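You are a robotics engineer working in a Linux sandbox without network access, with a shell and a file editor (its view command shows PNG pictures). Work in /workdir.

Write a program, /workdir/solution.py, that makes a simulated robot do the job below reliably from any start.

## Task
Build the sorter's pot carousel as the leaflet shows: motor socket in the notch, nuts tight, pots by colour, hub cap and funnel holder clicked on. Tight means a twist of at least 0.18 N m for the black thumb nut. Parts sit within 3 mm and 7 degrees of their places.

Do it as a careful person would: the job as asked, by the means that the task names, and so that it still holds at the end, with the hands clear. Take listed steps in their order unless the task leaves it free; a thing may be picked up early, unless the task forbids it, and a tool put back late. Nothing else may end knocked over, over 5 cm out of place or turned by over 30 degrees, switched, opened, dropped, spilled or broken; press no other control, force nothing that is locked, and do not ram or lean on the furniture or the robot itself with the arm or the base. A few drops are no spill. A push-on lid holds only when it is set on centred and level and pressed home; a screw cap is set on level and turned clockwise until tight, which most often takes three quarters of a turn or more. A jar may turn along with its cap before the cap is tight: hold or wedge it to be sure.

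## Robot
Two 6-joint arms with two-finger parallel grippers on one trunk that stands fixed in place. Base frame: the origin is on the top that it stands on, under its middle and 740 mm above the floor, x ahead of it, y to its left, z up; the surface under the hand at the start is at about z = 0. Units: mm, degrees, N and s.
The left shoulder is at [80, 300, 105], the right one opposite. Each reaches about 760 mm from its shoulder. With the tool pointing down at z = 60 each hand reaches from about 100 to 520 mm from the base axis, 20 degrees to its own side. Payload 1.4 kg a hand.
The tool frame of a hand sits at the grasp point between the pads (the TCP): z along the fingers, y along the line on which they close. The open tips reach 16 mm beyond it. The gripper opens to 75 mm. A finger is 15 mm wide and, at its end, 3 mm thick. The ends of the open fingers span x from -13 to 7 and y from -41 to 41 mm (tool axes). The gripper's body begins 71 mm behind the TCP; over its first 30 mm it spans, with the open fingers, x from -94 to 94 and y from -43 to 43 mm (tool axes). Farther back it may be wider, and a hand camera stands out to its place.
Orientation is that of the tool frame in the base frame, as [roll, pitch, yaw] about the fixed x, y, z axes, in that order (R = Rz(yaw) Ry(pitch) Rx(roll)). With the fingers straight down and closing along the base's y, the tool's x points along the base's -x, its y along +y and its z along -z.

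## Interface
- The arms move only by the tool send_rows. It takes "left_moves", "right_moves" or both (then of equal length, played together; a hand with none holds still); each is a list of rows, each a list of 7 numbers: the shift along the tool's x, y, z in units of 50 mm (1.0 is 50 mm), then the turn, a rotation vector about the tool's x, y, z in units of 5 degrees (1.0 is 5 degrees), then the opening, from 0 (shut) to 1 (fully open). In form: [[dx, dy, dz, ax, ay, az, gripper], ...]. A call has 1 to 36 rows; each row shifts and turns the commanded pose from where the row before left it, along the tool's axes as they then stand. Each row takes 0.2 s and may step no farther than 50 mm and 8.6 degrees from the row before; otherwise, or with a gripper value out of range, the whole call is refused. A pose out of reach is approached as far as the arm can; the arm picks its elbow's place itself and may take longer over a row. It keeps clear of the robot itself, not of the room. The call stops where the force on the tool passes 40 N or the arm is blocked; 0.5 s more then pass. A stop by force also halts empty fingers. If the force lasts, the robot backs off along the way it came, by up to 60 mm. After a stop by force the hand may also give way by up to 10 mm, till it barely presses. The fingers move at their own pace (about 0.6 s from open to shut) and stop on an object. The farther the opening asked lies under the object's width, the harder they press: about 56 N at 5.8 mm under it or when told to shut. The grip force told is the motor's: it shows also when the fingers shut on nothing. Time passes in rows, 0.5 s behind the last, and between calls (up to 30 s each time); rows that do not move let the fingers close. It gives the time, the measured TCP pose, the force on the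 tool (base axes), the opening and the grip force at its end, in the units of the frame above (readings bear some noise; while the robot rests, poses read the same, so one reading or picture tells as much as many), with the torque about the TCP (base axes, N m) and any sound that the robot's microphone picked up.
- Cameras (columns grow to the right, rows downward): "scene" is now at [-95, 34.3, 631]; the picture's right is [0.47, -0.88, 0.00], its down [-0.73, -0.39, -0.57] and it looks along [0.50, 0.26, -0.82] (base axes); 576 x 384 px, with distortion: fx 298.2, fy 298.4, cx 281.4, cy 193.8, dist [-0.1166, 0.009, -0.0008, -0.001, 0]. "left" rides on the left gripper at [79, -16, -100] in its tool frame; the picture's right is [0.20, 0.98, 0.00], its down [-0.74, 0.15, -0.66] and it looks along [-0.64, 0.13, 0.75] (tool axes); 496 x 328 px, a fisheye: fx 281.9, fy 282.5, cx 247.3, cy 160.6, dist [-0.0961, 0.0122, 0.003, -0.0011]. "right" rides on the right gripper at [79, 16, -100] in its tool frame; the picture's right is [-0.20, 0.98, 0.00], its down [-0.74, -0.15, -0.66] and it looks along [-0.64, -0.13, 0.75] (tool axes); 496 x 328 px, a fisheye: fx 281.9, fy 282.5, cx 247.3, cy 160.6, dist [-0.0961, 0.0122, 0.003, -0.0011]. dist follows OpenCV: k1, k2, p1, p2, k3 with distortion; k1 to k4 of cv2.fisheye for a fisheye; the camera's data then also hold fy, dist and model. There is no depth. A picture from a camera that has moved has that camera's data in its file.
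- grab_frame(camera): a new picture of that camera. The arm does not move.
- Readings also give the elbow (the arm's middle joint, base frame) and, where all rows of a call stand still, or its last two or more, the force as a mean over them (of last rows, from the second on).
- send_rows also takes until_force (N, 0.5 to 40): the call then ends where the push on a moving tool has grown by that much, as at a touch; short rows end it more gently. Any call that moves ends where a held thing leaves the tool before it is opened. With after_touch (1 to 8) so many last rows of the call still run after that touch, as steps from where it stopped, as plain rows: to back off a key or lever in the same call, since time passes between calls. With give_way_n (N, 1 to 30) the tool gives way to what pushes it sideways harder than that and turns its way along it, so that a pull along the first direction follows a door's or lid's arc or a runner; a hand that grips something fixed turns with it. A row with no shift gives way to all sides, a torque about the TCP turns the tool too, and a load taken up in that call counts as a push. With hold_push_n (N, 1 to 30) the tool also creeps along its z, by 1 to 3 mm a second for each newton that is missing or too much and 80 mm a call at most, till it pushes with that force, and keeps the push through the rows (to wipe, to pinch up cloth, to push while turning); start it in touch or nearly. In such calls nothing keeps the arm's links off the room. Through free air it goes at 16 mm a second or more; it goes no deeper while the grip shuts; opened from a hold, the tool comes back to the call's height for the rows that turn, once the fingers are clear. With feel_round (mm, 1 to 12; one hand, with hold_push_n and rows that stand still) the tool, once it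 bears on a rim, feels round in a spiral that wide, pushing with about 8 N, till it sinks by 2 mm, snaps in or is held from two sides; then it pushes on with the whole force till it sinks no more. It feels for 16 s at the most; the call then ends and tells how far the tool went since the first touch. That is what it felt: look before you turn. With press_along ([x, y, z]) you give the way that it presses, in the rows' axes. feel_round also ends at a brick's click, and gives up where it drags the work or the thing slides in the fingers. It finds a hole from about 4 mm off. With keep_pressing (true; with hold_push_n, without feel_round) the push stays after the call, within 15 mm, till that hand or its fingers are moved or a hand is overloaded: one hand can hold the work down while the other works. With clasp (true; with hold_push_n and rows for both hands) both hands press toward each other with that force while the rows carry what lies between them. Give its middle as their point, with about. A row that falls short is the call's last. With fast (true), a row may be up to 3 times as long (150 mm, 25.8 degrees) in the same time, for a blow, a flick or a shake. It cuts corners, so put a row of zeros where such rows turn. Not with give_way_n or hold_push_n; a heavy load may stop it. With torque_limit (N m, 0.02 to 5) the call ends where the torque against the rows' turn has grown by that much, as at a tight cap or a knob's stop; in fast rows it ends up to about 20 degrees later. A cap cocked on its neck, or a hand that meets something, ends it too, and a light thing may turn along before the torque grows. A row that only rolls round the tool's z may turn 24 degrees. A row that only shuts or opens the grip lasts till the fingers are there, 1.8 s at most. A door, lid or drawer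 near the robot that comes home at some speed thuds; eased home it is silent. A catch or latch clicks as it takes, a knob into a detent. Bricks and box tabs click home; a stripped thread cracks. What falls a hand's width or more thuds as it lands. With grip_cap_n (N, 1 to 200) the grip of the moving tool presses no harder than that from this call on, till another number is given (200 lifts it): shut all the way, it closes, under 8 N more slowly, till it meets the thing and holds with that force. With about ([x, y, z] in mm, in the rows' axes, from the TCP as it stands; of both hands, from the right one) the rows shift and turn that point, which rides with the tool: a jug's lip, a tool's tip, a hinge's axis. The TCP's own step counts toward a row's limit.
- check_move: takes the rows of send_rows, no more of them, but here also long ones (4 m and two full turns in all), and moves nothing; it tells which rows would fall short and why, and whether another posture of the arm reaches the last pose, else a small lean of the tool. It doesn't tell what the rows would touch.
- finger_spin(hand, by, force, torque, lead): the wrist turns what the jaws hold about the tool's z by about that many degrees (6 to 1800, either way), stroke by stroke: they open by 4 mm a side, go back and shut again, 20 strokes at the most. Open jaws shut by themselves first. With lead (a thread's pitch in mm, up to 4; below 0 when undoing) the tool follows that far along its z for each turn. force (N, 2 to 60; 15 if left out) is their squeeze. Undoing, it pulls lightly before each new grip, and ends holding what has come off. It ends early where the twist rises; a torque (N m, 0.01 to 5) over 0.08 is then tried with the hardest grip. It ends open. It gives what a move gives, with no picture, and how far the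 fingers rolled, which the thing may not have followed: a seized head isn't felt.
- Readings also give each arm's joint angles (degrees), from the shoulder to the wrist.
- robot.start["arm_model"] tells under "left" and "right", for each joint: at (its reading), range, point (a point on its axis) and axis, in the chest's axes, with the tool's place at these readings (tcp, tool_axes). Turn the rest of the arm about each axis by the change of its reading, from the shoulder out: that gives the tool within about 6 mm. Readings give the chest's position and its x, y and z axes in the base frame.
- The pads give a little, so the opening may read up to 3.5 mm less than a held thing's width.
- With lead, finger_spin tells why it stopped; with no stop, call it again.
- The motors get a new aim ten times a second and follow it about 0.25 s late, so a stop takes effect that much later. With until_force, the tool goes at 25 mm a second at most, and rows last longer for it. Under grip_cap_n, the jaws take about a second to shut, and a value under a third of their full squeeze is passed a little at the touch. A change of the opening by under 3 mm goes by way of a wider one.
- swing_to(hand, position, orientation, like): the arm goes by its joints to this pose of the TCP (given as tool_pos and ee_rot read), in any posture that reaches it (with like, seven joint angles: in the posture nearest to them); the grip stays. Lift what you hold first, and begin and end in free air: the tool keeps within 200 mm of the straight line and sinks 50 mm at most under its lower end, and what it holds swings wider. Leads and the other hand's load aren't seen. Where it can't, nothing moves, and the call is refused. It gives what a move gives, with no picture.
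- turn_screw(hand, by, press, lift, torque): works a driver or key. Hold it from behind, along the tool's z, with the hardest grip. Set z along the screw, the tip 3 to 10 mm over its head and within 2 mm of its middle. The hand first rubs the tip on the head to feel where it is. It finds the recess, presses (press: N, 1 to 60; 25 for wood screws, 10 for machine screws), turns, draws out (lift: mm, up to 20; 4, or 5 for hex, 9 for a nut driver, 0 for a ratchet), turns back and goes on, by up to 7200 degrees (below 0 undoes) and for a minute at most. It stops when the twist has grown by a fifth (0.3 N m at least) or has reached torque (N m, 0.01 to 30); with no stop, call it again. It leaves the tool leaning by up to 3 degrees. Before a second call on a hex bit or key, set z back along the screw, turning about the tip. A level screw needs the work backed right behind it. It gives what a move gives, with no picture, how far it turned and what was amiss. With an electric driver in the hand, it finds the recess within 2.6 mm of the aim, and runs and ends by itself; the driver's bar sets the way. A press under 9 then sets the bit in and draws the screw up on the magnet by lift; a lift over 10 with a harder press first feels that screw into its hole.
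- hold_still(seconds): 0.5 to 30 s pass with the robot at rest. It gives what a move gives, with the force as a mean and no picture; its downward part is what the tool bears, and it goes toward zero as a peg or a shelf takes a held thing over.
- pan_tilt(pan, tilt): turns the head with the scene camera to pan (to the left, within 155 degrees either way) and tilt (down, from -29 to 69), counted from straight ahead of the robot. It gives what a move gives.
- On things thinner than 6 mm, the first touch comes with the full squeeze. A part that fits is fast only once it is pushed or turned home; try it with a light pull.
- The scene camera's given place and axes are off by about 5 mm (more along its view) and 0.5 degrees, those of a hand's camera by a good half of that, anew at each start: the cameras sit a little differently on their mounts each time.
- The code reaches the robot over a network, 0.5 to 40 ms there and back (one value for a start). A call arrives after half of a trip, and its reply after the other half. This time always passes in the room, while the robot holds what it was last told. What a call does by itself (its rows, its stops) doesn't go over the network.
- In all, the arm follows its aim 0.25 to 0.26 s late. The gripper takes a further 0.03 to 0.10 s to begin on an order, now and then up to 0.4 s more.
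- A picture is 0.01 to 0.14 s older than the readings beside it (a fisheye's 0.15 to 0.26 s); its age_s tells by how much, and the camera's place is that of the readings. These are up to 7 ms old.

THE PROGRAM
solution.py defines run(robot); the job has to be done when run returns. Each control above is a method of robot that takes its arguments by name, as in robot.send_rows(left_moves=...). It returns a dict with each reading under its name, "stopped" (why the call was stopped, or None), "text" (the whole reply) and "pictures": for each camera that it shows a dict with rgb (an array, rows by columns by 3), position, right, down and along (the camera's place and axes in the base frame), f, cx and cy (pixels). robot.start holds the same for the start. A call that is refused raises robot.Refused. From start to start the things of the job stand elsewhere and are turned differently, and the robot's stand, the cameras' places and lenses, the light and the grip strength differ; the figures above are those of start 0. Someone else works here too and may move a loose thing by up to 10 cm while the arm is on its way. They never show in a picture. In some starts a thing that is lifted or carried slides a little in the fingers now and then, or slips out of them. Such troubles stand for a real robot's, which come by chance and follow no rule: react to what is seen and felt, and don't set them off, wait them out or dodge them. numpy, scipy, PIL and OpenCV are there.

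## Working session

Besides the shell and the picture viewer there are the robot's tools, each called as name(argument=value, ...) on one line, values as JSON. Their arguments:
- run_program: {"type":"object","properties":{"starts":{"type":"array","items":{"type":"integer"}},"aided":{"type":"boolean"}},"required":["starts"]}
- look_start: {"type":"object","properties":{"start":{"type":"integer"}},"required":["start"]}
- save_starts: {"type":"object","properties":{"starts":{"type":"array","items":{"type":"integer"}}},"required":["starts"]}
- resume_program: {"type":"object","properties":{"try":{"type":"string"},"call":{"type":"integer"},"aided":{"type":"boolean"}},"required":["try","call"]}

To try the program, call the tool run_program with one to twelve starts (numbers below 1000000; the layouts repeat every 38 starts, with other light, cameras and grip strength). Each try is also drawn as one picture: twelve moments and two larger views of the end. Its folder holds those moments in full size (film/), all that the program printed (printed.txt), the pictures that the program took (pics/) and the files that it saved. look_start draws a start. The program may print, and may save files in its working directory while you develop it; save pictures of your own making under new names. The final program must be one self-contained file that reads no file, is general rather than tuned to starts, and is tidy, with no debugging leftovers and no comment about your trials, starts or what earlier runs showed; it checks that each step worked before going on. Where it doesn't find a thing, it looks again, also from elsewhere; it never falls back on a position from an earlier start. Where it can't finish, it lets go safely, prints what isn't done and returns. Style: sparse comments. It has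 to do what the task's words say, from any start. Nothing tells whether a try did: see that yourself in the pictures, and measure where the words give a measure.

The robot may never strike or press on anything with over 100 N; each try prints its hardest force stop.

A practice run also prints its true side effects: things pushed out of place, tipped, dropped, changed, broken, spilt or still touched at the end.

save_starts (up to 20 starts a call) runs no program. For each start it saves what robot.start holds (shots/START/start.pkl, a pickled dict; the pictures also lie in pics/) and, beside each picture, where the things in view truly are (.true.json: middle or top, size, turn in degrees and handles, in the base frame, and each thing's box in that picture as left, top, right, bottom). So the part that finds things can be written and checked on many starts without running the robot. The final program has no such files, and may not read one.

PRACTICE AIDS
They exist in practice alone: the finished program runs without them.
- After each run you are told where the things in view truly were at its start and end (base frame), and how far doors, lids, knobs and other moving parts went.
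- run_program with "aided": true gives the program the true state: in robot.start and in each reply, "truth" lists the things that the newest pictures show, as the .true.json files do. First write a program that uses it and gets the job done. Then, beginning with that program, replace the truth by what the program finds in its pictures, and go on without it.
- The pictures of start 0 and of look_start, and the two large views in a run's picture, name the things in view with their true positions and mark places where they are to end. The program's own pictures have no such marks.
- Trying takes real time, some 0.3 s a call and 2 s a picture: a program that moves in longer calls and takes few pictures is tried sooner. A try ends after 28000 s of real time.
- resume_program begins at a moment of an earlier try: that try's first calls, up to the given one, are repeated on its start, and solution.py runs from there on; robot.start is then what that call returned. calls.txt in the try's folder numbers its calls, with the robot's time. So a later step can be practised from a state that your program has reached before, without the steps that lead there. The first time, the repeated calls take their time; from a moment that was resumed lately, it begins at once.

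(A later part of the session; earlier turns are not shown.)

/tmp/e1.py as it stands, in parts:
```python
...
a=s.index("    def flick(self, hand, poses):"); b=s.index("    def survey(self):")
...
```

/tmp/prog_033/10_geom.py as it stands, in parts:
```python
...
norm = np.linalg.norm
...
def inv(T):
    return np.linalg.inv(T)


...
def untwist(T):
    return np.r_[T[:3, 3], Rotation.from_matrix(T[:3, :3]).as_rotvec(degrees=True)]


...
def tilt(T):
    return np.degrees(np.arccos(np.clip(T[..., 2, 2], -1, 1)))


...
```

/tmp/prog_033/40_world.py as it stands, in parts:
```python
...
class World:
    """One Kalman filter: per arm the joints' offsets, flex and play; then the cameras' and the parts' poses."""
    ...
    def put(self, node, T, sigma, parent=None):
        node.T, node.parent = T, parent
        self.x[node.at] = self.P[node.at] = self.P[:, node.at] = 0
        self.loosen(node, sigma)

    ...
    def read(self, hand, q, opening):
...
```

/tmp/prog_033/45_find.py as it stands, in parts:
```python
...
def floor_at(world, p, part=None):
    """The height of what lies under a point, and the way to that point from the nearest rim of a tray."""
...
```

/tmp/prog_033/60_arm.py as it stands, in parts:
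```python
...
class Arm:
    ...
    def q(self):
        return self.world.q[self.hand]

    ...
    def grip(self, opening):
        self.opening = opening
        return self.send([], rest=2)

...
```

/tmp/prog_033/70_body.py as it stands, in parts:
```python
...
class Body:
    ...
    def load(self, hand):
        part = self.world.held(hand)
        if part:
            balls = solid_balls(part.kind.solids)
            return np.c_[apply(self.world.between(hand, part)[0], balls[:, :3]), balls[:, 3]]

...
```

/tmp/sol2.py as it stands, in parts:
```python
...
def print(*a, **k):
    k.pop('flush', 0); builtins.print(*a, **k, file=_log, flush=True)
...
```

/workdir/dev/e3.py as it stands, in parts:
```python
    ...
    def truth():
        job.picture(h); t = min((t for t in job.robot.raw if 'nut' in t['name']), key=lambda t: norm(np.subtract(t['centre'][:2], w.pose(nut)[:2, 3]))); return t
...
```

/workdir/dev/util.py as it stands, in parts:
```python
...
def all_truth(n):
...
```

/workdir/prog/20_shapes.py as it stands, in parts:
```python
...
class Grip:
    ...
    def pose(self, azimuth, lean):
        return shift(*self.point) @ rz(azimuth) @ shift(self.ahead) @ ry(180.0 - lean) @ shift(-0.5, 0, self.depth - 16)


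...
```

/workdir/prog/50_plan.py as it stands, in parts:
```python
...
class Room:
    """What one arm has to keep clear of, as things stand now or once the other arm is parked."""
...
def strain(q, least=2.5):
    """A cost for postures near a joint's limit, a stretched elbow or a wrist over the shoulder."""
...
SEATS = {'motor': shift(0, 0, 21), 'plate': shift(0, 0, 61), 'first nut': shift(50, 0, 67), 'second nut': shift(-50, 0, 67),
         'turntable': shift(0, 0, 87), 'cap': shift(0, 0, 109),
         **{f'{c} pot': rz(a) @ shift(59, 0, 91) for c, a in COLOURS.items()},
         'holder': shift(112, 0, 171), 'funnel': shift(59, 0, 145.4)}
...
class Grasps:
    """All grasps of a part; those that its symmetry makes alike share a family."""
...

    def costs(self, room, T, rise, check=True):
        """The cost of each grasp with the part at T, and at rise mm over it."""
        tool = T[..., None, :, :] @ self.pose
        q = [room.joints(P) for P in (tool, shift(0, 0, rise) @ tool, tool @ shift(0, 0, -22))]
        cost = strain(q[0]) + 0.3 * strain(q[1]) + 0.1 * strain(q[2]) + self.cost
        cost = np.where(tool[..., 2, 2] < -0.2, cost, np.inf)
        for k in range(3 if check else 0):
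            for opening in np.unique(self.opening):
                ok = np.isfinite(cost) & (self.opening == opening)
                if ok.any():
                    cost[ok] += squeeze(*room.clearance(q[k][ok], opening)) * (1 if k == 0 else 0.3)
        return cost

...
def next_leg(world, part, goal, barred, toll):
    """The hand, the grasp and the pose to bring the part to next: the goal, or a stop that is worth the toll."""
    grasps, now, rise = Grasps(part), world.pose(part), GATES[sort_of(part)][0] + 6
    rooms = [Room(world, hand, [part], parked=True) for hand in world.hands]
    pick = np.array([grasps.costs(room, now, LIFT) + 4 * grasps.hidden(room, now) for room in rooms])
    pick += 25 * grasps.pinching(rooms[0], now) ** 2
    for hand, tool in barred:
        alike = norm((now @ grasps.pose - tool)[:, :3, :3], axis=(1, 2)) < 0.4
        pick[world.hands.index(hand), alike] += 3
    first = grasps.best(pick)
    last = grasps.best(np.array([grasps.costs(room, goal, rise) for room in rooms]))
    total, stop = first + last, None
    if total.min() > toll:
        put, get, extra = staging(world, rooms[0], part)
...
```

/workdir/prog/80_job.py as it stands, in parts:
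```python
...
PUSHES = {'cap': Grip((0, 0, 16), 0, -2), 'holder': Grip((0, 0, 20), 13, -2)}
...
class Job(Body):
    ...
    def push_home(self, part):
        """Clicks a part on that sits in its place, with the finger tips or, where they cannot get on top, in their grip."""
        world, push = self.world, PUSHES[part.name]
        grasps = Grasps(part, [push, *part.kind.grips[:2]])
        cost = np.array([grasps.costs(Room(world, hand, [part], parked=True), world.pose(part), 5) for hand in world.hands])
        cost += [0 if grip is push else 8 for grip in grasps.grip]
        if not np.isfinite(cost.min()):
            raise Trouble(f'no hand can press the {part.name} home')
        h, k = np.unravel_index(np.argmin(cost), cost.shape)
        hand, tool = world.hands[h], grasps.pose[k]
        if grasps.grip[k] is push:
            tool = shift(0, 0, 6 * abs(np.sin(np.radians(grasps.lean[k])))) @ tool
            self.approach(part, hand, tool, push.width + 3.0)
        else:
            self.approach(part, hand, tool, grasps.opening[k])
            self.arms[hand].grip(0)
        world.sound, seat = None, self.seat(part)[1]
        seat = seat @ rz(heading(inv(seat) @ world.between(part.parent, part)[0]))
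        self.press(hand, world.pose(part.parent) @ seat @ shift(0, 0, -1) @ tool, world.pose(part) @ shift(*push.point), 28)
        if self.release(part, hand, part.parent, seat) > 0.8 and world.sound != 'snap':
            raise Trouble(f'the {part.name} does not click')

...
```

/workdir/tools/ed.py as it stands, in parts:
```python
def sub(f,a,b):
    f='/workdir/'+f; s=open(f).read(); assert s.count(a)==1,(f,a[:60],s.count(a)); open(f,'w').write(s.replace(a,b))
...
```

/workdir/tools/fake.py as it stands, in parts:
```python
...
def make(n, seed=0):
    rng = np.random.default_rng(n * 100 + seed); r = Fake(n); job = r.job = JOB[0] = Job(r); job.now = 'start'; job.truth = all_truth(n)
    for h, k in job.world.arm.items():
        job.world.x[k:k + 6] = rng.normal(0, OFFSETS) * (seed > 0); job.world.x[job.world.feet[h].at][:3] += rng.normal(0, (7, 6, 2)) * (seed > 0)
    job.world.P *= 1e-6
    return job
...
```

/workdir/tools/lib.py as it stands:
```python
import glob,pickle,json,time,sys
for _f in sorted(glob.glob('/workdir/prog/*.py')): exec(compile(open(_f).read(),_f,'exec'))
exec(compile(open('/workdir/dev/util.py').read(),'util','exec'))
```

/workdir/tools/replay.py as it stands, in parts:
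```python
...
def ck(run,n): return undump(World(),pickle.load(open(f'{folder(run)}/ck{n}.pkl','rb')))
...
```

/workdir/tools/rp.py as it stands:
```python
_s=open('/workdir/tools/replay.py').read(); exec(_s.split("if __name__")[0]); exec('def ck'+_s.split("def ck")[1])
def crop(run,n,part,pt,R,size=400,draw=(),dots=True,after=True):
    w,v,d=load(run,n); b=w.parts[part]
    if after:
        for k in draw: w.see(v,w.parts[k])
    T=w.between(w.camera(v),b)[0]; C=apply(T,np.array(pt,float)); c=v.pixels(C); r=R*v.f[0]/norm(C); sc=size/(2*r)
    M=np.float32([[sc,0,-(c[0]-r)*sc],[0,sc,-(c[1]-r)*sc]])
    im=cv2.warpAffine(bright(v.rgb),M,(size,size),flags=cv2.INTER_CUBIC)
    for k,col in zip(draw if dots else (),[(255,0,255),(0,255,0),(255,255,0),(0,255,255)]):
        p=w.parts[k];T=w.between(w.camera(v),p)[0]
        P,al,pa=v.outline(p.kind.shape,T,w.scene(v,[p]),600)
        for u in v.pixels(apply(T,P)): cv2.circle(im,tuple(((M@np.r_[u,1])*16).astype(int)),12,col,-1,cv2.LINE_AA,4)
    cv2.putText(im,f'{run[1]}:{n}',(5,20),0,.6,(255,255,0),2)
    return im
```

```bash
cd /workdir; export OMP_NUM_THREADS=1 OPENBLAS_NUM_THREADS=1; python3 - <<'E'
exec(open('/workdir/tools/ed.py').read())
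sub('prog/50_plan.py', '''    def costs(self, room, T, rise, check=True):''', '''    def costs(self, room, T, rise, check=True, least=2.5):''')
sub('prog/50_plan.py', '''0.3 * strain(q[1]) + 0.1 * strain(q[2]) + self.cost''', '''0.3 * strain(q[1], least) + 0.1 * strain(q[2], least) + self.cost''')
sub('prog/80_job.py', '''        cost = np.array([grasps.costs(Room(world, hand, [part], parked=True), world.pose(part), 5) for hand in world.hands])
''', '''        rooms = [Room(world, hand, [part], parked=True) for hand in world.hands]
        cost = np.array([grasps.costs(room, world.pose(part), 5, least=-3) for room in rooms])
''')
E
cat > /tmp/h3.py <<'E'
import sys; a=sys.argv[1:]; sys.argv=sys.argv[:1]
exec(open('/workdir/tools/fake.py').read())
for n in (5,25,30,36,12,18,21,37,33,20,9,26):
  out=[]
  for seed in range(1,11):
    job=make(n,seed); w=job.world
    for name, T in job.truth.items(): w.put(w.parts[name], T, np.ones(6) * .01)
    base=w.parts['base']
    for name in list(SEATS)[:-1]: w.put(w.parts[name], SEATS[name], np.ones(6)*.01, base)
    part=w.parts['holder']; push=PUSHES['holder']
    G=Grasps(part,[push,*part.kind.grips[:2]])
    cost=np.array([G.costs(Room(w,h,[part],parked=True),w.pose(part),5,least=-3) for h in w.hands])+[0 if g is push else 8 for g in G.grip]
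    h,k=np.unravel_index(np.argmin(cost),cost.shape)
    out.append(f'{cost.min():.1f}{"LR"[h]}{G.lean[k]:.0f}{"" if G.grip[k] is push else "g"}')
  print(n,*out)
E
python3 /tmp/h3.py
```

```text
5 2.6L30 2.3L30 1.9L30 2.2L30 3.9L30 1.8L30 0.8L18 1.5L24 1.8L30 2.3L30
25 3.6L30 2.9L30 0.9L18 2.3L30 5.0L30 1.3L24 3.9L30 2.0L30 1.9L30 1.5L24
30 0.8L18 3.1L30 2.0L24 2.5L30 3.5L30 2.5L30 1.9L30 1.7L30 2.4L30 1.1L24
36 3.2L30 2.6L30 2.6L30 1.4L24 1.7L24 1.5L24 2.6L30 1.8L24 2.0L24 1.2L24
12 1.1L24 0.6L18 0.7L18 1.1L24 1.0L18 1.4L24 1.1L24 1.1L24 1.3L24 1.1L24
18 0.8L18 0.8R18 0.8R18 0.8L18 0.8R18 0.9L18 0.8L18 0.8L18 0.8R18 0.8L18
21 0.9L18 1.7L30 1.4L24 1.8L30 1.4L24 1.1L24 0.7L18 1.1L24 1.2L24 1.2L24
37 1.7L30 1.2L24 1.2L24 0.9L18 1.2L24 1.2L24 1.7L30 1.2L24 0.7L18 1.7L30
33 1.0L24 1.0L18 1.0L24 1.0L24 1.0L24 1.0L24 1.0L24 0.9L18 1.0L24 1.0L24
20 1.2R24 1.0R24 1.4R24 1.6R30 1.2R24 1.1R24 1.4R24 1.1R24 1.2R24 1.6R24
9 0.8L18 1.0L24 1.0L24 1.0L24 1.0L24 1.0L24 1.0L24 0.9L18 1.0L24 1.0L24
26 1.0L24 1.0L24 1.0L24 1.6L24 1.0L24 1.0L24 1.0L24 1.0L24 1.6L30 1.1L24
```

```bash
cd /workdir; sed -n 1,140p prog/45_find.py; cat dev/hooks.py dev/full.py; cat mk go
```

```text
# ---------------------------------------------------------------- finding things anywhere

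RESTS = {'funnel': [(0, 360), (180, 360), (73.3, 20), (61.6, 20)], 'motor': [(0, 360)]}
BERTHS = {'plate': (-8, 35, 12, 30), 'funnel': (88, -88, 8, 14)}
RIMS = {'leaflet': ([shift(x) @ ry(-63) for x in (500, 520, 540)], rounded(148, 210, 1, 0, 2), ry(90) @ shift(0, 0, -148), [0]),
        'basket': ([shift(0, 0, 80)], rounded(170, 130, 25, 0, 4), shift(0, 0, -80), range(-9, 10, 3)),
        'tray': ([shift(0, 0, 8)], rounded(140, 145, 12, 0), shift(0, 0, -8), range(-8, 9, 2)),
        'turntable': ([shift(0, 0, 7)], ring(88, 0), shift(0, 0, -7), [0])}


def sort_of(part):
    return part.name.split()[-1]


def blur(image, sigma):
    return cv2.GaussianBlur(image.astype(np.float32), (0, 0), sigma)


def correlate(image, template):
    return cv2.matchTemplate(image.astype(np.float32), template.astype(np.float32), cv2.TM_CCORR)


def resting(shape, T, floor):
    """The pose T, raised or lowered till the shape touches the floor."""
    return shift(0, 0, floor - apply(T, shape.points)[..., 2].min(-1)) @ T


def floor_at(world, p, part=None):
    """The height of what lies under a point, and the way to that point from the nearest rim of a tray."""
    floor, away = 0.0, np.array([99.0, 0, 0])
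    for tray in world.known():
        if sort_of(tray) == 'tray':
            T = world.pose(tray)
            at = apply(inv(T), np.r_[p[:2], 0])[:2]
            beyond = np.abs(at) - (139, 144)
            k = np.argmax(beyond)
            floor, away = 4.0 if beyond[k] < 0 else floor, min(away, T[:3, k] * np.sign(at[k]) * beyond[k], key=norm)
            if tray.name == 'white tray' and part and part.name in BERTHS:
                *middle, height, reach = BERTHS[part.name]
                floor = height if norm(at - middle) < reach else floor
    return floor, away


def on_level(eye, rays, z):
    return eye + rays * ((z - eye[2]) / np.minimum(rays[..., 2], -1e-3))[..., None]


def edge_chart(world, views, plane, step):
    """All views laid on a plane: its grid, the edges' doubled directions, the saturation, and where any view shows it."""
    grid = np.dstack(np.meshgrid(np.arange(-60, 750, step), np.arange(-900, 901, step), [0.0]))
    total, seen = np.zeros((*grid.shape[:2], 3), np.float32), np.zeros(grid.shape[:2], np.float32)
    for view in views:
        C = apply(inv(world.pose(world.camera(view))) @ plane, grid)
        uv, coarse = view.pixels(C), C[::4, ::4].reshape(-1, 3)
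        free = cast(world.scene(view), unit(coarse))[0] > norm(coarse, axis=1) - 25
        free = cv2.resize(free.reshape(C[::4, ::4].shape[:2]).astype(np.float32), C.shape[1::-1])
        shown = view.shows(uv) & (free > 0.95) & (C[..., 2] > 0.3 * norm(C, axis=2))
        tone, saturation = blur(sample(view.tone, np.clip(uv, -9, 999)), 0.7), sample(view.hsv, np.clip(uv, -9, 999))[..., 1]
        gx, gy = cv2.Sobel(tone, -1, 1, 0) / 4, cv2.Sobel(tone, -1, 0, 1) / 4
        power = np.sqrt((gx * gx + gy * gy).sum(2)) + 1e-6
        weight = 1 / power / (power + 0.06)
        total += np.dstack([(gx * gx - gy * gy).sum(2) * weight, 2 * (gx * gy).sum(2) * weight, saturation]) * shown[..., None]
        seen += shown
    return grid, *np.moveaxis(total / np.maximum(seen, 1)[..., None], 2, 0), np.minimum(seen, 1)


def find_by_rim(world, views, part, allowed, step=3.0):
    """Scores and poses for a thing with no colour of its own, by its rim among the edges."""
    planes, loop, offset, yaws = RIMS[sort_of(part)]
    found, n = [], int(norm(loop, axis=1).max() / step) + 4
    for plane in planes:
        grid, cosine, sine, saturation, seen = edge_chart(world, views, plane, step)
        places = apply(plane, grid + offset[:3, 3])
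        coloured = cv2.blur(ramp(saturation, 0.18, 0.32) * seen, (n, n)) / (cv2.blur(seen, (n, n)) + 0.01)
        fitting = allowed(places) * (np.abs(places[..., 2]) < 15) * (1 - 0.6 * ramp(coloured, 0.45, 0.85))
        for yaw in yaws:
            A, sides = apply(rz(yaw), loop)[:, :2] / step, np.zeros((4, 2 * n + 1, 2 * n + 1, 3), np.float32)
            for a, b in zip(A, np.roll(A, 1, 0)):
                x, y = unit(b - a)
                cv2.line(sides[round(np.arctan2(y, x) * 2 / np.pi) % 4], *np.round([a + n, b + n]).astype(int).tolist(),
                         (y * y - x * x, -2 * x * y, 1))
            scores = []
            for side in sides:
                c, s, shown = (cv2.filter2D(chart, -1, blur(side[..., k], 0.9) / side[..., 2].sum(), borderType=cv2.BORDER_CONSTANT)
                               for k, chart in enumerate((cosine, sine, seen)))
                scores.append((c + s + 0.05) / (0.25 + 0.8 * shown))
            score = (np.mean(scores, 0) + np.min(scores, 0)) / 2 * fitting
            for _ in range(3):
                at = np.unravel_index(np.argmax(score), score.shape)
                found.append((score[at], plane @ shift(*grid[at]) @ rz(yaw) @ offset))
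                score[norm(grid - grid[at], axis=2) < 130] = 0
    return sorted(found, key=lambda f: -f[0])


class Patch:
    """A small square picture of a paint's key round a point in the room, less what known things account for."""
    SIZE, MORE = 20, 12

    def __init__(self, world, view, scene, paint, point, reach):
        self.camera, self.paint = world.pose(world.camera(view)), PAINTS.index(paint)
        centre = apply(inv(self.camera), point)
        step = max(reach / norm(centre) / (self.SIZE - 5), 0.5 / view.f[0])
        right = unit(np.cross((0, 1, 0), centre))
        grid = np.arange(-self.SIZE - self.MORE, self.SIZE + self.MORE + 1) * step
        self.rays = unit(unit(centre) + grid[None, :, None] * right + grid[:, None, None] * np.cross(unit(centre), right))
        uv, self.soft = view.pixels(self.rays), max(1 / (step * view.f[0]), 0.6)
        dist, paints = (a.reshape(uv.shape[:2]) for a in cast(scene, self.rays.reshape(-1, 3))[:2])
        taken = cv2.dilate((paints == self.paint).astype(np.uint8), np.ones((3, 3)), iterations=int(2 * self.soft + 1))
        self.valid = view.shows(uv) & (dist > norm(centre) - 0.5 * reach) & (taken == 0)
        self.key = sample(view.key(paint), np.clip(uv, -9, 999)) * self.valid

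    def match(self, shape, T, slide):
        """How well the shape's paint covers the key, slid by up to so many cells; its share in sight; the ray there."""
        rays = self.rays[self.MORE:-self.MORE, self.MORE:-self.MORE]
        dist, paints = cast([(shape, inv(self.camera) @ T)], rays.reshape(-1, 3))[:2]
        painted = (paints == self.paint).reshape(rays.shape[:2])
        model, around = blur(painted, self.soft), 0.5 + 0.5 * (blur(painted, 2 + self.soft) > 0.04)
        cut = slice(self.MORE - slide, len(self.key) - self.MORE + slide)
        key, valid = self.key[cut, cut], self.valid[cut, cut]
        both, shown = correlate(key, model), np.maximum(correlate(valid, model ** 2), 0) + 1e-3
        share = shown / ((model ** 2).sum() + 0.01)
        score = both / np.sqrt(shown * (np.maximum(correlate(key ** 2, around), 0) + 1e-3)) * ramp(both / shown, 0.1, 0.45)
        i, j = np.unravel_index(np.argmax(score * ramp(share, 0.1, 0.6)), score.shape)
        ray = self.camera[:3, :3] @ self.rays[self.SIZE + self.MORE - slide + i, self.SIZE + self.MORE - slide + j]
        return score[i, j], min(share[i, j], 1.0), ray


def blobs(view, camera, scene, paint, height, reach, allowed):
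    """Points at a height in the room where a paint stands out on about the right scale, and nothing known explains it."""
    key = blur(view.key(paint) * view.open, 0.8)
    uv = 2 * np.argwhere(key[::2, ::2] > 0.25)[:, ::-1]
    uv, sums = uv[::1 + len(uv) // 6000], cv2.integral(key)
    rays = view.rays(uv)
    points = on_level(camera[:3, 3], rays @ camera[:3, :3].T, height)
    away, (dist, paints) = norm(points - camera[:3, 3], axis=1), cast(scene, rays)[:2]

    def mean(radius):
        (u0, v0), (u1, v1) = (np.clip(uv + s * (radius * view.f[0] / away + 1)[:, None], 0, (view.w, view.h)).astype(int).T for s in (-1, 1))
import traceback, builtins
_log = open('log.txt', 'w')
def print(*a, **k):
    k.pop('flush', 0); builtins.print(*a, **k, file=_log, flush=True)
LIMIT = 2100
class Spy:
    def __init__(s, robot): s.r, s.n, s.start, s.Refused, s.truth, s.last, s.raw, s.t = robot, 0, robot.start, robot.Refused, {}, None, None, 0
    def __getattr__(s, name):
        f = getattr(s.r, name)
        def call(**kw):
            s.n += 1; r = f(**kw); s.last = r; s.t = r.get('time', s.t)
            if s.t > LIMIT: raise TimeoutError('dev time guard')
            extra = [l for l in r['text'].split('\n') if not l.startswith(('left_', 'right_', 'time', 'chest', 'head pan', 'left joints allow', 'right joints allow')) and l.strip()]
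            extra = [l for l in extra if not l.startswith('stops so far')]
            if extra and name not in ('grab_frame', 'check_move'): print('   TEXT', s.n, name, ' | '.join(extra)[:200])
            if name == 'grab_frame': s.truth = true_poses(r.get('truth')); s.raw = r.get('truth')
            return r
        return call
def dump(job):
    w = job.world; nm = lambda p: p if p is None or isinstance(p, str) else ('@' + p.name)
    nodes = lambda d: {k: (n.T, nm(n.parent), n.sure) for k, n in d.items()}
    return dict(x=w.x.copy(), P=w.P.copy(), q=dict(w.q), opening=dict(w.opening), parts=nodes(w.parts), cameras=nodes(w.cameras), feet=nodes(w.feet), hands=list(w.hands),
                arms={h: (a.aim, a.bias, a.opening, a.adrift) for h, a in job.arms.items()}, fv=job.finger_views, n=job.robot.n, done=list(job.done), cam=job.view and job.view.camera)
def undump(w, d, job=None):
    w.x, w.P, w.q, w.opening, w.hands = d['x'].copy(), d['P'].copy(), dict(d['q']), dict(d['opening']), d.get('hands', list(SIDE))
    for g in ('parts', 'cameras', 'feet'):
        for k, (T, p, sure) in d[g].items():
            n = getattr(w, g)[k]; n.T, n.sure = T, sure; n.parent = w.parts[p[1:]] if p and p[0] == '@' else p
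    if job:
        for h, v in d['arms'].items(): a = job.arms[h]; a.aim, a.bias, a.opening, a.adrift = v
        job.finger_views = d['fv']; job.robot.n = d['n']; job.done = d['done']
    return w
def checkpoint(job, tag):
    pickle.dump(dump(job), open(f'ck{job.robot.n}.pkl', 'wb')); print(f'CK {job.robot.n} {tag}  t={job.robot.t:.0f} cpu={time.process_time():.0f} real={time.time() - T0:.0f}')
def _trace(job, *a):
    if a[0] == 'TROUBLE' and not isinstance(a[1], Trouble): print(traceback.format_exc()[-600:])
    print(f'[{job.robot.n}]', *[np.round(x, 2) if isinstance(x, (float, tuple)) else x for x in a], flush=True)
Body.trace, Body.mark, T0 = _trace, checkpoint, time.time()
_look, _find = Body.look, find
LAST = {}
def picture(job, camera):
    data = job.robot.grab_frame(camera=camera)['pictures'][camera]
    pickle.dump(dict(state={**dump(job), 'P': job.world.P.astype(np.float64)}, camera=camera, data=data, truth=job.robot.raw), open(f'v{job.robot.n}.pkl', 'wb'))
    LAST['job'] = job
    return job.world.view(camera, data)
def look(job, hand, *wanted, **k):
    seen = _look(job, hand, *wanted, **k); w = job.world
    print(f'  look {job.robot.n} {hand[0]}', ', '.join(f'{p.name.replace(" ", "")[:6].upper() if p in wanted else p.name.replace(" ", "")[:6]} {s:.2f}' for p, s in seen.items() if s or p in wanted))
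    cv2.imwrite(f'o{job.robot.n:03d}.jpg', overlay(w, job.view, 2, str(job.robot.n), [p for p in w.known() if seen.get(p) or p in wanted]))
    return seen
def find(world, views, part, *a, **k):
    r = _find(world, views, part, *a, **k)
    print('  find', part.name, views[0].camera, r and f'{apply(world.pose(part), part.kind.shape.middle).round()} yaw {heading(world.pose(part)):.0f} tilt {tilt(world.pose(part)):.0f}')
    return r
Body.picture, Body.look = picture, look
_settle = Arm.settle
def settle(arm, way, *a, **k):
    r = _settle(arm, way, *a, **k); m = arm.miss(way[-1])
    if norm(m) > 2: print('  settle miss', m.round(1), (arm.q - way[-1]).round(1))
    return r
Arm.settle = settle
def resume(robot, run, start, n):
    import glob
    f = f'/workdir/runs/{run:03d}_start{start}'
    job = Job(Spy(robot)); d = pickle.load(open((glob.glob(f'{f}/ck{n}.pkl') + glob.glob(f'{f}/v{n}.pkl'))[0], 'rb'))
    undump(job.world, d.get('state', d), job); job.view = type('V', (), dict(camera=d.get('state', d)['cam']))(); return job
_run = run
def final(spy):
    spy.t = 0; spy.r.pan_tilt(pan=25, tilt=52); raw = spy.r.grab_frame(camera='scene').get('truth')
    if not raw: return
    pickle.dump(raw, open('final.pkl', 'wb')); T = true_poses(raw); B = T.get('base'); out = []
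    for t in raw:
        if t['name'] in TRUE and B is not None:
            n, off = TRUE[t['name']]; c = apply(inv(B), np.array(t['centre'], float))
            if n == 'nut': n = 'first nut' if c[0] > 0 else 'second nut'
            if n in SEATS:
                e = c - apply(SEATS[n], -np.array(off, float)); k = KINDS[n].turns
                out.append(f"{n[:4]} {e.round().astype(int).tolist()} t{t.get('tilt')}" + (f" y{wrap(heading(inv(B) @ T[n]), 360 / k):.0f}" if k else ''))
    print('FINAL', '; '.join(out).replace(', ', ','))
def run(robot):
    spy = Spy(robot)
    try: _run(spy); final(spy)
    except Exception: print(traceback.format_exc())
#!/bin/bash
# ./mk  -> final ; ./mk NAME -> with dev hooks and dev/NAME.py
cd /workdir
if [ -z "$1" ]; then cat prog/*.py | grep -vE "^ *self\.(trace|mark)\(" > solution.py; else (cat prog/*.py dev/util.py; for n in "$@"; do echo; cat dev/$n.py; done) > solution.py; fi
python3 -c "import ast;ast.parse(open('solution.py').read())" && wc -l solution.py
#!/bin/bash
# ./go RUN CALL [NAME] : dev build that resumes
cd /workdir; ./mk hooks ${3:-e4}; echo "RUN, CALL = $1, $2" >> solution.py
```

```bash
cd /workdir; export OMP_NUM_THREADS=1 OPENBLAS_NUM_THREADS=1; cat > /tmp/h4.py <<'E'
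import sys; a=sys.argv[1:]; sys.argv=sys.argv[:1]
exec(open('/workdir/tools/fake.py').read())
for n in range(38):
    job=make(n,0); w=job.world
    for name, T in job.truth.items(): w.put(w.parts[name], T, np.ones(6) * .01)
    for name in ('first nut','second nut','cap'):
        if name not in job.truth: print(n,name,'none'); continue
        T=job.truth[name]; f=floor_at(w,T[:3,3])
        if norm(f[1])<14: print(n,name,T[:3,3].round(1),'tilt',tilt(T).round(1),np.round(f[1],1), np.round(f[0],1))
E
python3 /tmp/h4.py; grep -n "nut" runs/026_start62/log.txt | head -30
```

```text
3 second nut [ 224. -427.    5.] tilt 0.0 [13.  0.  0.] 4.0
9 first nut [201. -51.   2.] tilt 0.0 [-10.  -0.  -0.] 0.0
14 first nut [ 225. -143.    5.] tilt 0.0 [11.7 -0.4  0. ] 4.0
16 second nut none
17 first nut [ 222. -170.    5.] tilt 0.0 [11.  0.  0.] 4.0
18 second nut [ 313. -467.    5.] tilt 0.0 [ 0. 10.  0.] 4.0
20 second nut [ 265. -466.    5.] tilt 0.0 [ 0. 11.  0.] 4.0
24 second nut [ 211. -182.    6.] tilt 0.0 [-0. -0. -0.] 0.0
36 second nut [243. -65.   5.] tilt 0.0 [ 0. 12.  0.] 4.0
20:  find first nut scene [181. -30.   7.] yaw 3 tilt 0
21:  find second nut scene [ 213. -182.   10.] yaw -1 tilt 12
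69:CK 107 first nut  t=259 cpu=61 real=435
70:[107] leg first nut left False
164:CK 225 second nut  t=562 cpu=74 real=851
165:[225] leg second nut left False
180:[250] TROUBLE the second nut is not where it was
182:  find second nut left False
183:  find second nut scene [189. 330.   7.] yaw -1 tilt 0
184:[262] leg second nut left False
186:  find second nut left False
187:[264] TROUBLE the second nut is not where it was
189:  find second nut left False
190:  find second nut scene [189. 330.   7.] yaw -2 tilt 0
191:[273] leg second nut left False
193:  find second nut left False
194:[275] TROUBLE the second nut is not where it was
196:  find second nut left False
197:  find second nut scene [119. 319.   7.] yaw 2 tilt 0
198:[284] TROUBLE no grasp brings the second nut to its place
199:[284] TROUBLE no grasp brings the second nut to its place
200:[284] TROUBLE no grasp brings the second nut to its place
201:[284] TROUBLE no grasp brings the second nut to its place
202:[284] TROUBLE no grasp brings the second nut to its place
203:[284] TROUBLE no grasp brings the second nut to its place
204:[284] TROUBLE no grasp brings the second nut to its place
205:[284] TROUBLE no grasp brings the second nut to its place
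206:[284] TROUBLE no grasp brings the second nut to its place
207:Stopped: the second nut could not be mounted (no grasp brings the second nut to its place).
208:Not done: second nut, turntable, cap, blue pot, green pot, yellow pot, red pot, holder, funnel.
```

```bash
cd /workdir; sed -n 164,182p runs/026_start62/log.txt | cut -c1-200; python3 - <<'E'
import json,glob
for n in (24,3,9,14,17,18,20,36):
    seen=set()
    for f in glob.glob(f'/workdir/shots/{n}/pics/*.true.json'):
        d=json.load(open(f)); d=d if isinstance(d,list) else d.get('things',d)
        for t in d:
            if 'nut' in t['name'] and t['name'] not in seen: seen.add(t['name']); print(n,{k:v for k,v in t.items() if k not in('box',)})
E
ls runs/026_start62/o2[2-5]*.jpg
```

```text
CK 225 second nut  t=562 cpu=74 real=851
[225] leg second nut left False
  look 229 l SECOND 0.85
  look 231 l SECOND 0.79
  look 235 l SECOND 0.68
[237] gripped 24.2 25.5
  look 239 l SECOND 0.62
  look 241 l BASE 0.00, SECOND 0.00
[241] TROUBLE the base is not where it was
  look 244 l 
  find base left [355. 149.  93.] yaw -161 tilt 0
  look 246 l BASE 0.00, SECOND 0.00
[246] TROUBLE the base is not where it was
  look 249 l 
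  find base left False
   TEXT 250 send_rows heard: thud | stopped in row 18 (left hand): the held thing left the tool; the commanded pose is now the measured one
[250] TROUBLE the second nut is not where it was
  look 254 l 
  find second nut left False
24 {'name': 'black thumb nut', 'centre': [181.0, -31.0, 7.0], 'size': [26.0, 26.0, 14.0], 'yaw': 114.0, 'tilt': 0, 'foot_top_z': [0.0, 14.0]}
3 {'name': 'black thumb nut', 'centre': [256.0, -304.0, 11.0], 'size': [26.0, 26.0, 14.0], 'yaw': -111.0, 'tilt': 0, 'foot_top_z': [4.0, 18.0]}
9 {'name': 'black thumb nut', 'centre': [201.0, -51.0, 9.0], 'size': [26.0, 26.0, 14.0], 'yaw': -23.0, 'tilt': 26, 'foot_top_z': [-4.0, 23.0]}
14 {'name': 'black thumb nut', 'centre': [225.0, -143.0, 12.0], 'size': [26.0, 26.0, 14.0], 'yaw': 24.0, 'tilt': 8, 'foot_top_z': [3.0, 21.0]}
17 {'name': 'black thumb nut', 'centre': [222.0, -170.0, 12.0], 'size': [26.0, 26.0, 14.0], 'yaw': 94.0, 'tilt': 7, 'foot_top_z': [3.0, 21.0]}
18 {'name': 'black thumb nut', 'centre': [273.0, -323.0, 11.0], 'size': [26.0, 26.0, 14.0], 'yaw': 16.0, 'tilt': 0, 'foot_top_z': [4.0, 18.0]}
20 {'name': 'black thumb nut', 'centre': [235.0, -321.0, 11.0], 'size': [26.0, 26.0, 14.0], 'yaw': -6.0, 'tilt': 0, 'foot_top_z': [4.0, 18.0]}
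36 {'name': 'black thumb nut', 'centre': [274.0, 19.0, 11.0], 'size': [26.0, 26.0, 14.0], 'yaw': -17.0, 'tilt': 0, 'foot_top_z': [4.0, 18.0]}
runs/026_start62/o225.jpg
runs/026_start62/o229.jpg
runs/026_start62/o231.jpg
runs/026_start62/o235.jpg
runs/026_start62/o239.jpg
runs/026_start62/o241.jpg
runs/026_start62/o244.jpg
runs/026_start62/o246.jpg
runs/026_start62/o249.jpg
runs/026_start62/o254.jpg
```

```bash
cd /workdir; python3 - <<'E'
import cv2,numpy as np
ims=[cv2.imread(f'runs/026_start62/o{n}.jpg') for n in (231,235,239,241)]
ims=[cv2.resize(i,None,fx=.7,fy=.7,interpolation=cv2.INTER_AREA) for i in ims]
cv2.imwrite('view/a.png',np.vstack([np.hstack(ims[:2]),np.hstack(ims[2:])]))
import json,glob
for f in glob.glob(f'/workdir/shots/24/pics/*.true.json'):
    d=json.load(open(f)); d=d if isinstance(d,list) else d.get('things',d)
    for t in d:
        if 'nut' in t['name'] or 'tray' in t['name']: print({k:v for k,v in t.items() if k not in('box',)})
E
```

```text
{'name': 'black thumb nut', 'centre': [181.0, -31.0, 7.0], 'size': [26.0, 26.0, 14.0], 'yaw': 114.0, 'tilt': 0, 'foot_top_z': [0.0, 14.0]}
{'name': 'black thumb nut', 'centre': [211.0, -182.0, 13.0], 'size': [26.0, 26.0, 14.0], 'yaw': 90.0, 'tilt': 0, 'foot_top_z': [6.0, 20.0]}
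{'name': 'grey pot tray', 'centre': [349.0, 418.0, 5.0], 'size': [290.0, 280.0, 10.0], 'yaw': -89.0, 'tilt': 0, 'foot_top_z': [0.0, 10.0]}
{'name': 'black thumb nut', 'centre': [181.0, -31.0, 7.0], 'size': [26.0, 26.0, 14.0], 'yaw': 114.0, 'tilt': 0, 'foot_top_z': [0.0, 14.0]}
{'name': 'black thumb nut', 'centre': [211.0, -182.0, 13.0], 'size': [26.0, 26.0, 14.0], 'yaw': 90.0, 'tilt': 0, 'foot_top_z': [6.0, 20.0]}
{'name': 'grey pot tray', 'centre': [349.0, 418.0, 5.0], 'size': [290.0, 280.0, 10.0], 'yaw': -89.0, 'tilt': 0, 'foot_top_z': [0.0, 10.0]}
{'name': 'black thumb nut', 'centre': [181.0, -31.0, 7.0], 'size': [26.0, 26.0, 14.0], 'yaw': 114.0, 'tilt': 0, 'foot_top_z': [0.0, 14.0]}
{'name': 'black thumb nut', 'centre': [211.0, -182.0, 13.0], 'size': [26.0, 26.0, 14.0], 'yaw': 90.0, 'tilt': 0, 'foot_top_z': [6.0, 20.0]}
{'name': 'grey pot tray', 'centre': [349.0, 418.0, 5.0], 'size': [290.0, 280.0, 10.0], 'yaw': -89.0, 'tilt': 0, 'foot_top_z': [0.0, 10.0]}
```

View /workdir/view/a.png

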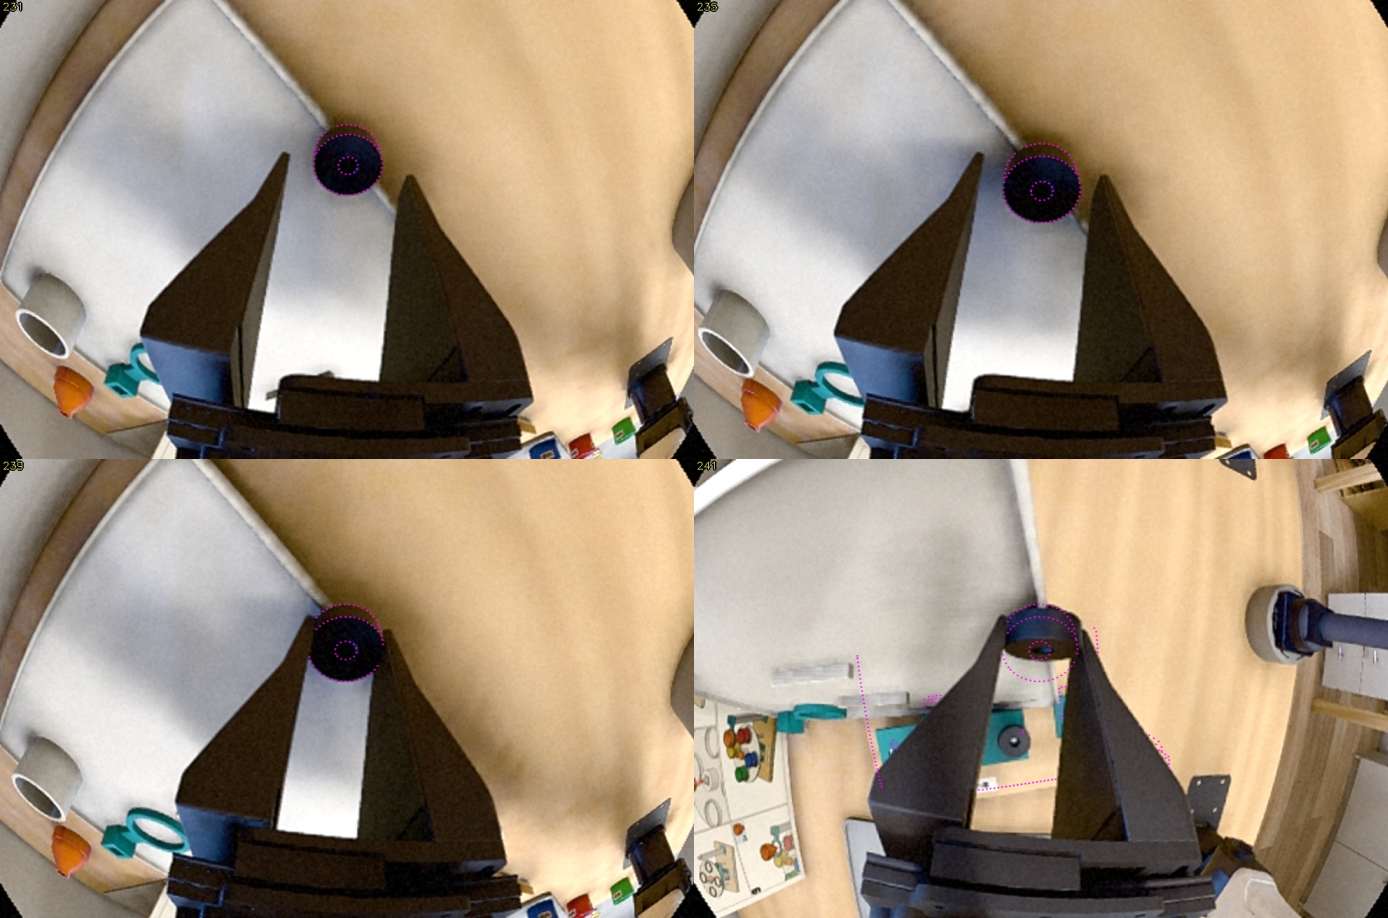

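```bash
cd /workdir; export OMP_NUM_THREADS=1 OPENBLAS_NUM_THREADS=1; grep -n "def all_truth" -A22 dev/util.py; cat > /tmp/h5.py <<'E'
exec(open('/workdir/tools/rp.py').read())
import glob,re
for d in sorted(glob.glob('/workdir/runs/0[23][3569]_start*')):
    n=int(d.split('start')[1])%38
    if n not in (3,9,14,17,18,20,24,36,16): continue
    cks=sorted(glob.glob(d+'/ck*.pkl'),key=lambda f:int(re.findall(r'ck(\d+)',f)[0]))
    if not cks: continue
    s=pickle.load(open(cks[0],'rb')); w=World()
    w.x,w.P=s['x'],s['P']
    for k,(T,p,sure) in s['parts'].items(): w.parts[k].T=T
    if w.parts['white tray'].T is None: print(d,'no tray'); continue
    print(d[-12:],n,untwist(inv(all_truth(n)['white tray'])@w.pose(w.parts['white tray']))[[0,1,5]].round(1),[ (w.pose(w.parts[k])[:3,3].round(), norm(floor_at(w,w.pose(w.parts[k])[:3,3])[1]).round(1)) for k in ('first nut','second nut') if w.parts[k].T is not None])
E
python3 /tmp/h5.py; sed -n 175,271p prog/45_find.py
```

```text
44:def all_truth(n):
45-    import json, glob
46-    seen = {}; nuts = []
47-    for f in sorted(glob.glob(f'/workdir/shots/{n % 38}/pics/*.true.json')):
48-        t = json.load(open(f))
49-        for x in (t if isinstance(t, list) else t['things']):
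50-            if 'nut' in x['name']:
51-                if all(norm(np.subtract(x['centre'], o['centre'])) > 8 for o in nuts): nuts.append(x)
52-            else: seen[x['name']] = x
53-    TP = true_poses([*seen.values(), *nuts]); y = TP['plate'][1, 3]
54-    TP.setdefault('white tray', TP['plate'] @ rz(90) @ shift(8, -35, -12))
55-    TP.setdefault('grey tray', TP['turntable'] @ rz(90) @ shift(-38, -42, -4))
56-    TP.setdefault('basket', shift(340, y - 334, 0)); TP.setdefault('leaflet', shift(515, y + 238, 0) @ ry(27))
57-    return TP
/026_start41 3 [3.9 0.8 0.3] [(array([ 259., -303.,    4.]), np.float64(44.4)), (array([ 227., -427.,    4.]), np.float64(12.2))]
/026_start52 14 [-0.1  1.   0.4] [(array([ 226., -143.,    3.]), np.float64(12.3)), (array([ 309., -235.,    4.]), np.float64(36.7))]
/026_start54 16 [ 2.  -5.8 -0.1] [(array([ 282., -348.,    4.]), np.float64(68.6)), (array([ 164., -390.,   -0.]), np.float64(48.7))]
/026_start62 24 [-0.1  2.5  0.1] [(array([181., -30.,  -0.]), np.float64(29.5)), (array([ 214., -182.,    3.]), np.float64(3.5))]
/029_start85 9 [-0.7  0.4 -0. ] [(array([ 110., -188.,   -0.]), np.float64(99.0)), (array([203., -53.,  -1.]), np.float64(7.4))]
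/029_start93 17 [-1.2 -6.2 -0.6] [(array([130., -96.,   0.]), np.float64(80.7)), (array([ 221., -176.,    3.]), np.float64(11.3))]
/029_start94 18 [ 4.1 -1.3  0.2] [(array([ 277., -324.,    4.]), np.float64(61.4)), (array([ 317., -470.,    4.]), np.float64(8.6))]
/029_start96 20 [ 0.8 -9.2 -0.5] [(array([ 235., -328.,    4.]), np.float64(22.9)), (array([ 264., -475.,    3.]), np.float64(10.2))]
033_start123 9 [0.9 7.2 0.6] [(array([ 114., -184.,   -0.]), np.float64(99.0)), (array([205., -46.,   2.]), np.float64(7.1))]
033_start150 36 [0.3 3.3 0.8] [(array([275.,  21.,   4.]), np.float64(63.2)), (array([245., -64.,   4.]), np.float64(10.9))]
        score, share = np.array([Patch(world, view, scene, paint, apply(T, anchor), reach).match(shape, T, 5)[:2]
                                 for view, scene in zip(views, scenes)]).T
        checked.append(((first * 0.5 + score @ share ** 2) / (0.55 + share @ share), T))
    return sorted(checked, key=lambda f: -f[0])


def distinct(found):
    kept = []
    for score, T in found:
        if all(norm(untwist(inv(other) @ T)) > 11 for _, other in kept):
            kept.append((score, T))
    return kept


def lie(world, part, T):
    """The likely pose of a part found at T, and its doubts: it lies flat, but may lean away from a tray's rim."""
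    middle = apply(T, part.kind.shape.middle)
    floor, away = floor_at(world, middle, part)
    lean, rise = np.full(2, 5 if part.name == 'funnel' else 0.3), 6 if part.name == 'leaflet' else 0.7
    if sort_of(part) == 'nut' and norm(away) < 18:
        axis = np.cross((0, 0, 1), unit(away))
        lean, rise = 2 + np.abs(axis[:2]) * (5 if floor else 11), 1.3
        T = resting(part.kind.shape, twist(np.r_[middle, axis * (4 if floor else 16)]) @ shift(*-middle) @ T, floor)
    elif part.kind.grips and norm(away) < part.kind.shape.radius + 5:
        lean, rise = lean + 2.5, 2
    return T, np.array([9, 9, rise, *lean, 3 if part.kind.rough else 9])


def find(world, views, part, near=None, barred=(), least=1.28):
    """Looks for a part all over the views, or near a point, and enters it in the estimate. Tells whether it is there."""
    def allowed(P):
        ok = (P[..., 0] > -40) & (P[..., 0] < 660) & (np.hypot(P[..., 0] - 60, np.abs(P[..., 1]) - 300) < 680)
        if near is not None:
            ok &= norm(P[..., :2] - near[:2], axis=-1) < 170
        for p, radius in barred:
            ok &= norm(P[..., :2] - p[:2], axis=-1) > radius
        return ok

    family = world.family(part)
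    shape = joined([(p.kind.shape, np.eye(4) if p is part else world.between(part, p)[0]) for p in family])
    if part.kind.paint:
        found = distinct([f for f in find_by_paint(world, views, part, shape, allowed) if f[0] > 0.5])[:5]
    else:
        found = [f for f in find_by_rim(world, views, part, allowed)[:1] if f[0] > 0.3]
    if part.name == 'turntable':
        found = [(score + 0.25, shift(0, 0, floor_at(world, T[:3, 3])[0]) @ T) for score, T in found]
    if part.name in ('turntable', 'motor'):
        found = [(score, T @ rz(yaw)) for score, T in found[:2] for yaw in range(0, 90, 10)]
    best = (0.0, None)
    for score, T in found:
        guess, doubts = lie(world, part, T)
        R, fits = np.kron(np.eye(2), guess[:3, :3]), []
        for view in views:
            camera = world.pose(world.camera(view))
            fit = view.refine(shape, inv(camera) @ guess, R.T @ np.diag(np.square(doubts * 0.6)) @ R, world.scene(view, family))
            fits += [(fit.count, fit.score, camera @ fit.T)] if fit and fit.count else []
        total = score + sum(count * value for count, value, _ in fits) / (sum(f[0] for f in fits) + 10)
        if total > best[0]:
            best = total, T
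            count, value, fitted = max(fits, key=lambda f: f[0] * f[1] ** 3, default=(0, 0, guess))
            if value > 0.6:
                best = total, shift(*fitted[:2, 3] - guess[:2, 3], 0) @ T @ rz(heading(inv(T) @ fitted) if part.kind.turns else 0)
    total, T = best
    if total < least:
        return False
    if part.T is not None and part.name == 'motor':
        T = T @ rz(90 * np.round(heading(inv(T) @ world.pose(part)) / 90))
    world.put(part, *lie(world, part, T))
    for view in views:
        world.see(view, part)
    return True


def survey(world, views, names):
    """Finds things in the given order: the big ones come first, as they hide and carry the small ones."""
    for name in names:
        part, plate = world.parts[name], world.parts['plate']
        trays = [(world.pose(p)[:3, 3], 255) for p in world.known() if sort_of(p) == 'tray' and p is not part]
        near = world.pose(plate)[:3, 3] if name == 'white tray' and plate.T is not None else None
        large = part.kind.rough
        find(world, views, part, near, trays if large and name != 'leaflet' else (), 1.0 if large else 1.28)


def label_votes(world, view, motor):
    """For the motor's four sides: how surely the pale label, which is over the socket, shows there or does not."""
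    x, z = (a.ravel() for a in np.meshgrid(np.arange(-12, 13, 2.0), np.arange(14, 27, 1.5)))
    band, rim = np.c_[x, np.full(len(x), -21.3), z], np.c_[x, np.full((len(x), 2), (-21.3, 35))]
    votes = np.zeros(4)
    for k in range(4):
        T = world.between(world.camera(view), motor)[0] @ rz(90 * k)
        C = apply(T, np.vstack([band, rim]))
        clear = view.shows(view.pixels(C)) & (cast(world.scene(view), unit(C))[0] > norm(C, axis=1) - 3)
        light = np.median(sample(view.img, np.clip(view.pixels(C), -9, 999)).max(1).reshape(2, -1), 1)
        facing = T[:3, 1] @ unit(C[0])
        weight = ramp(facing, 0.15, 0.33) * ramp(16 * facing * view.f[0] / norm(C[0]), 2.5, 5) * (clear.mean() > 0.85)
        votes[k] = weight * np.clip((light[0] / (light[1] + 0.01) - 0.49) / 0.045, -4, 4)
    return votes
```

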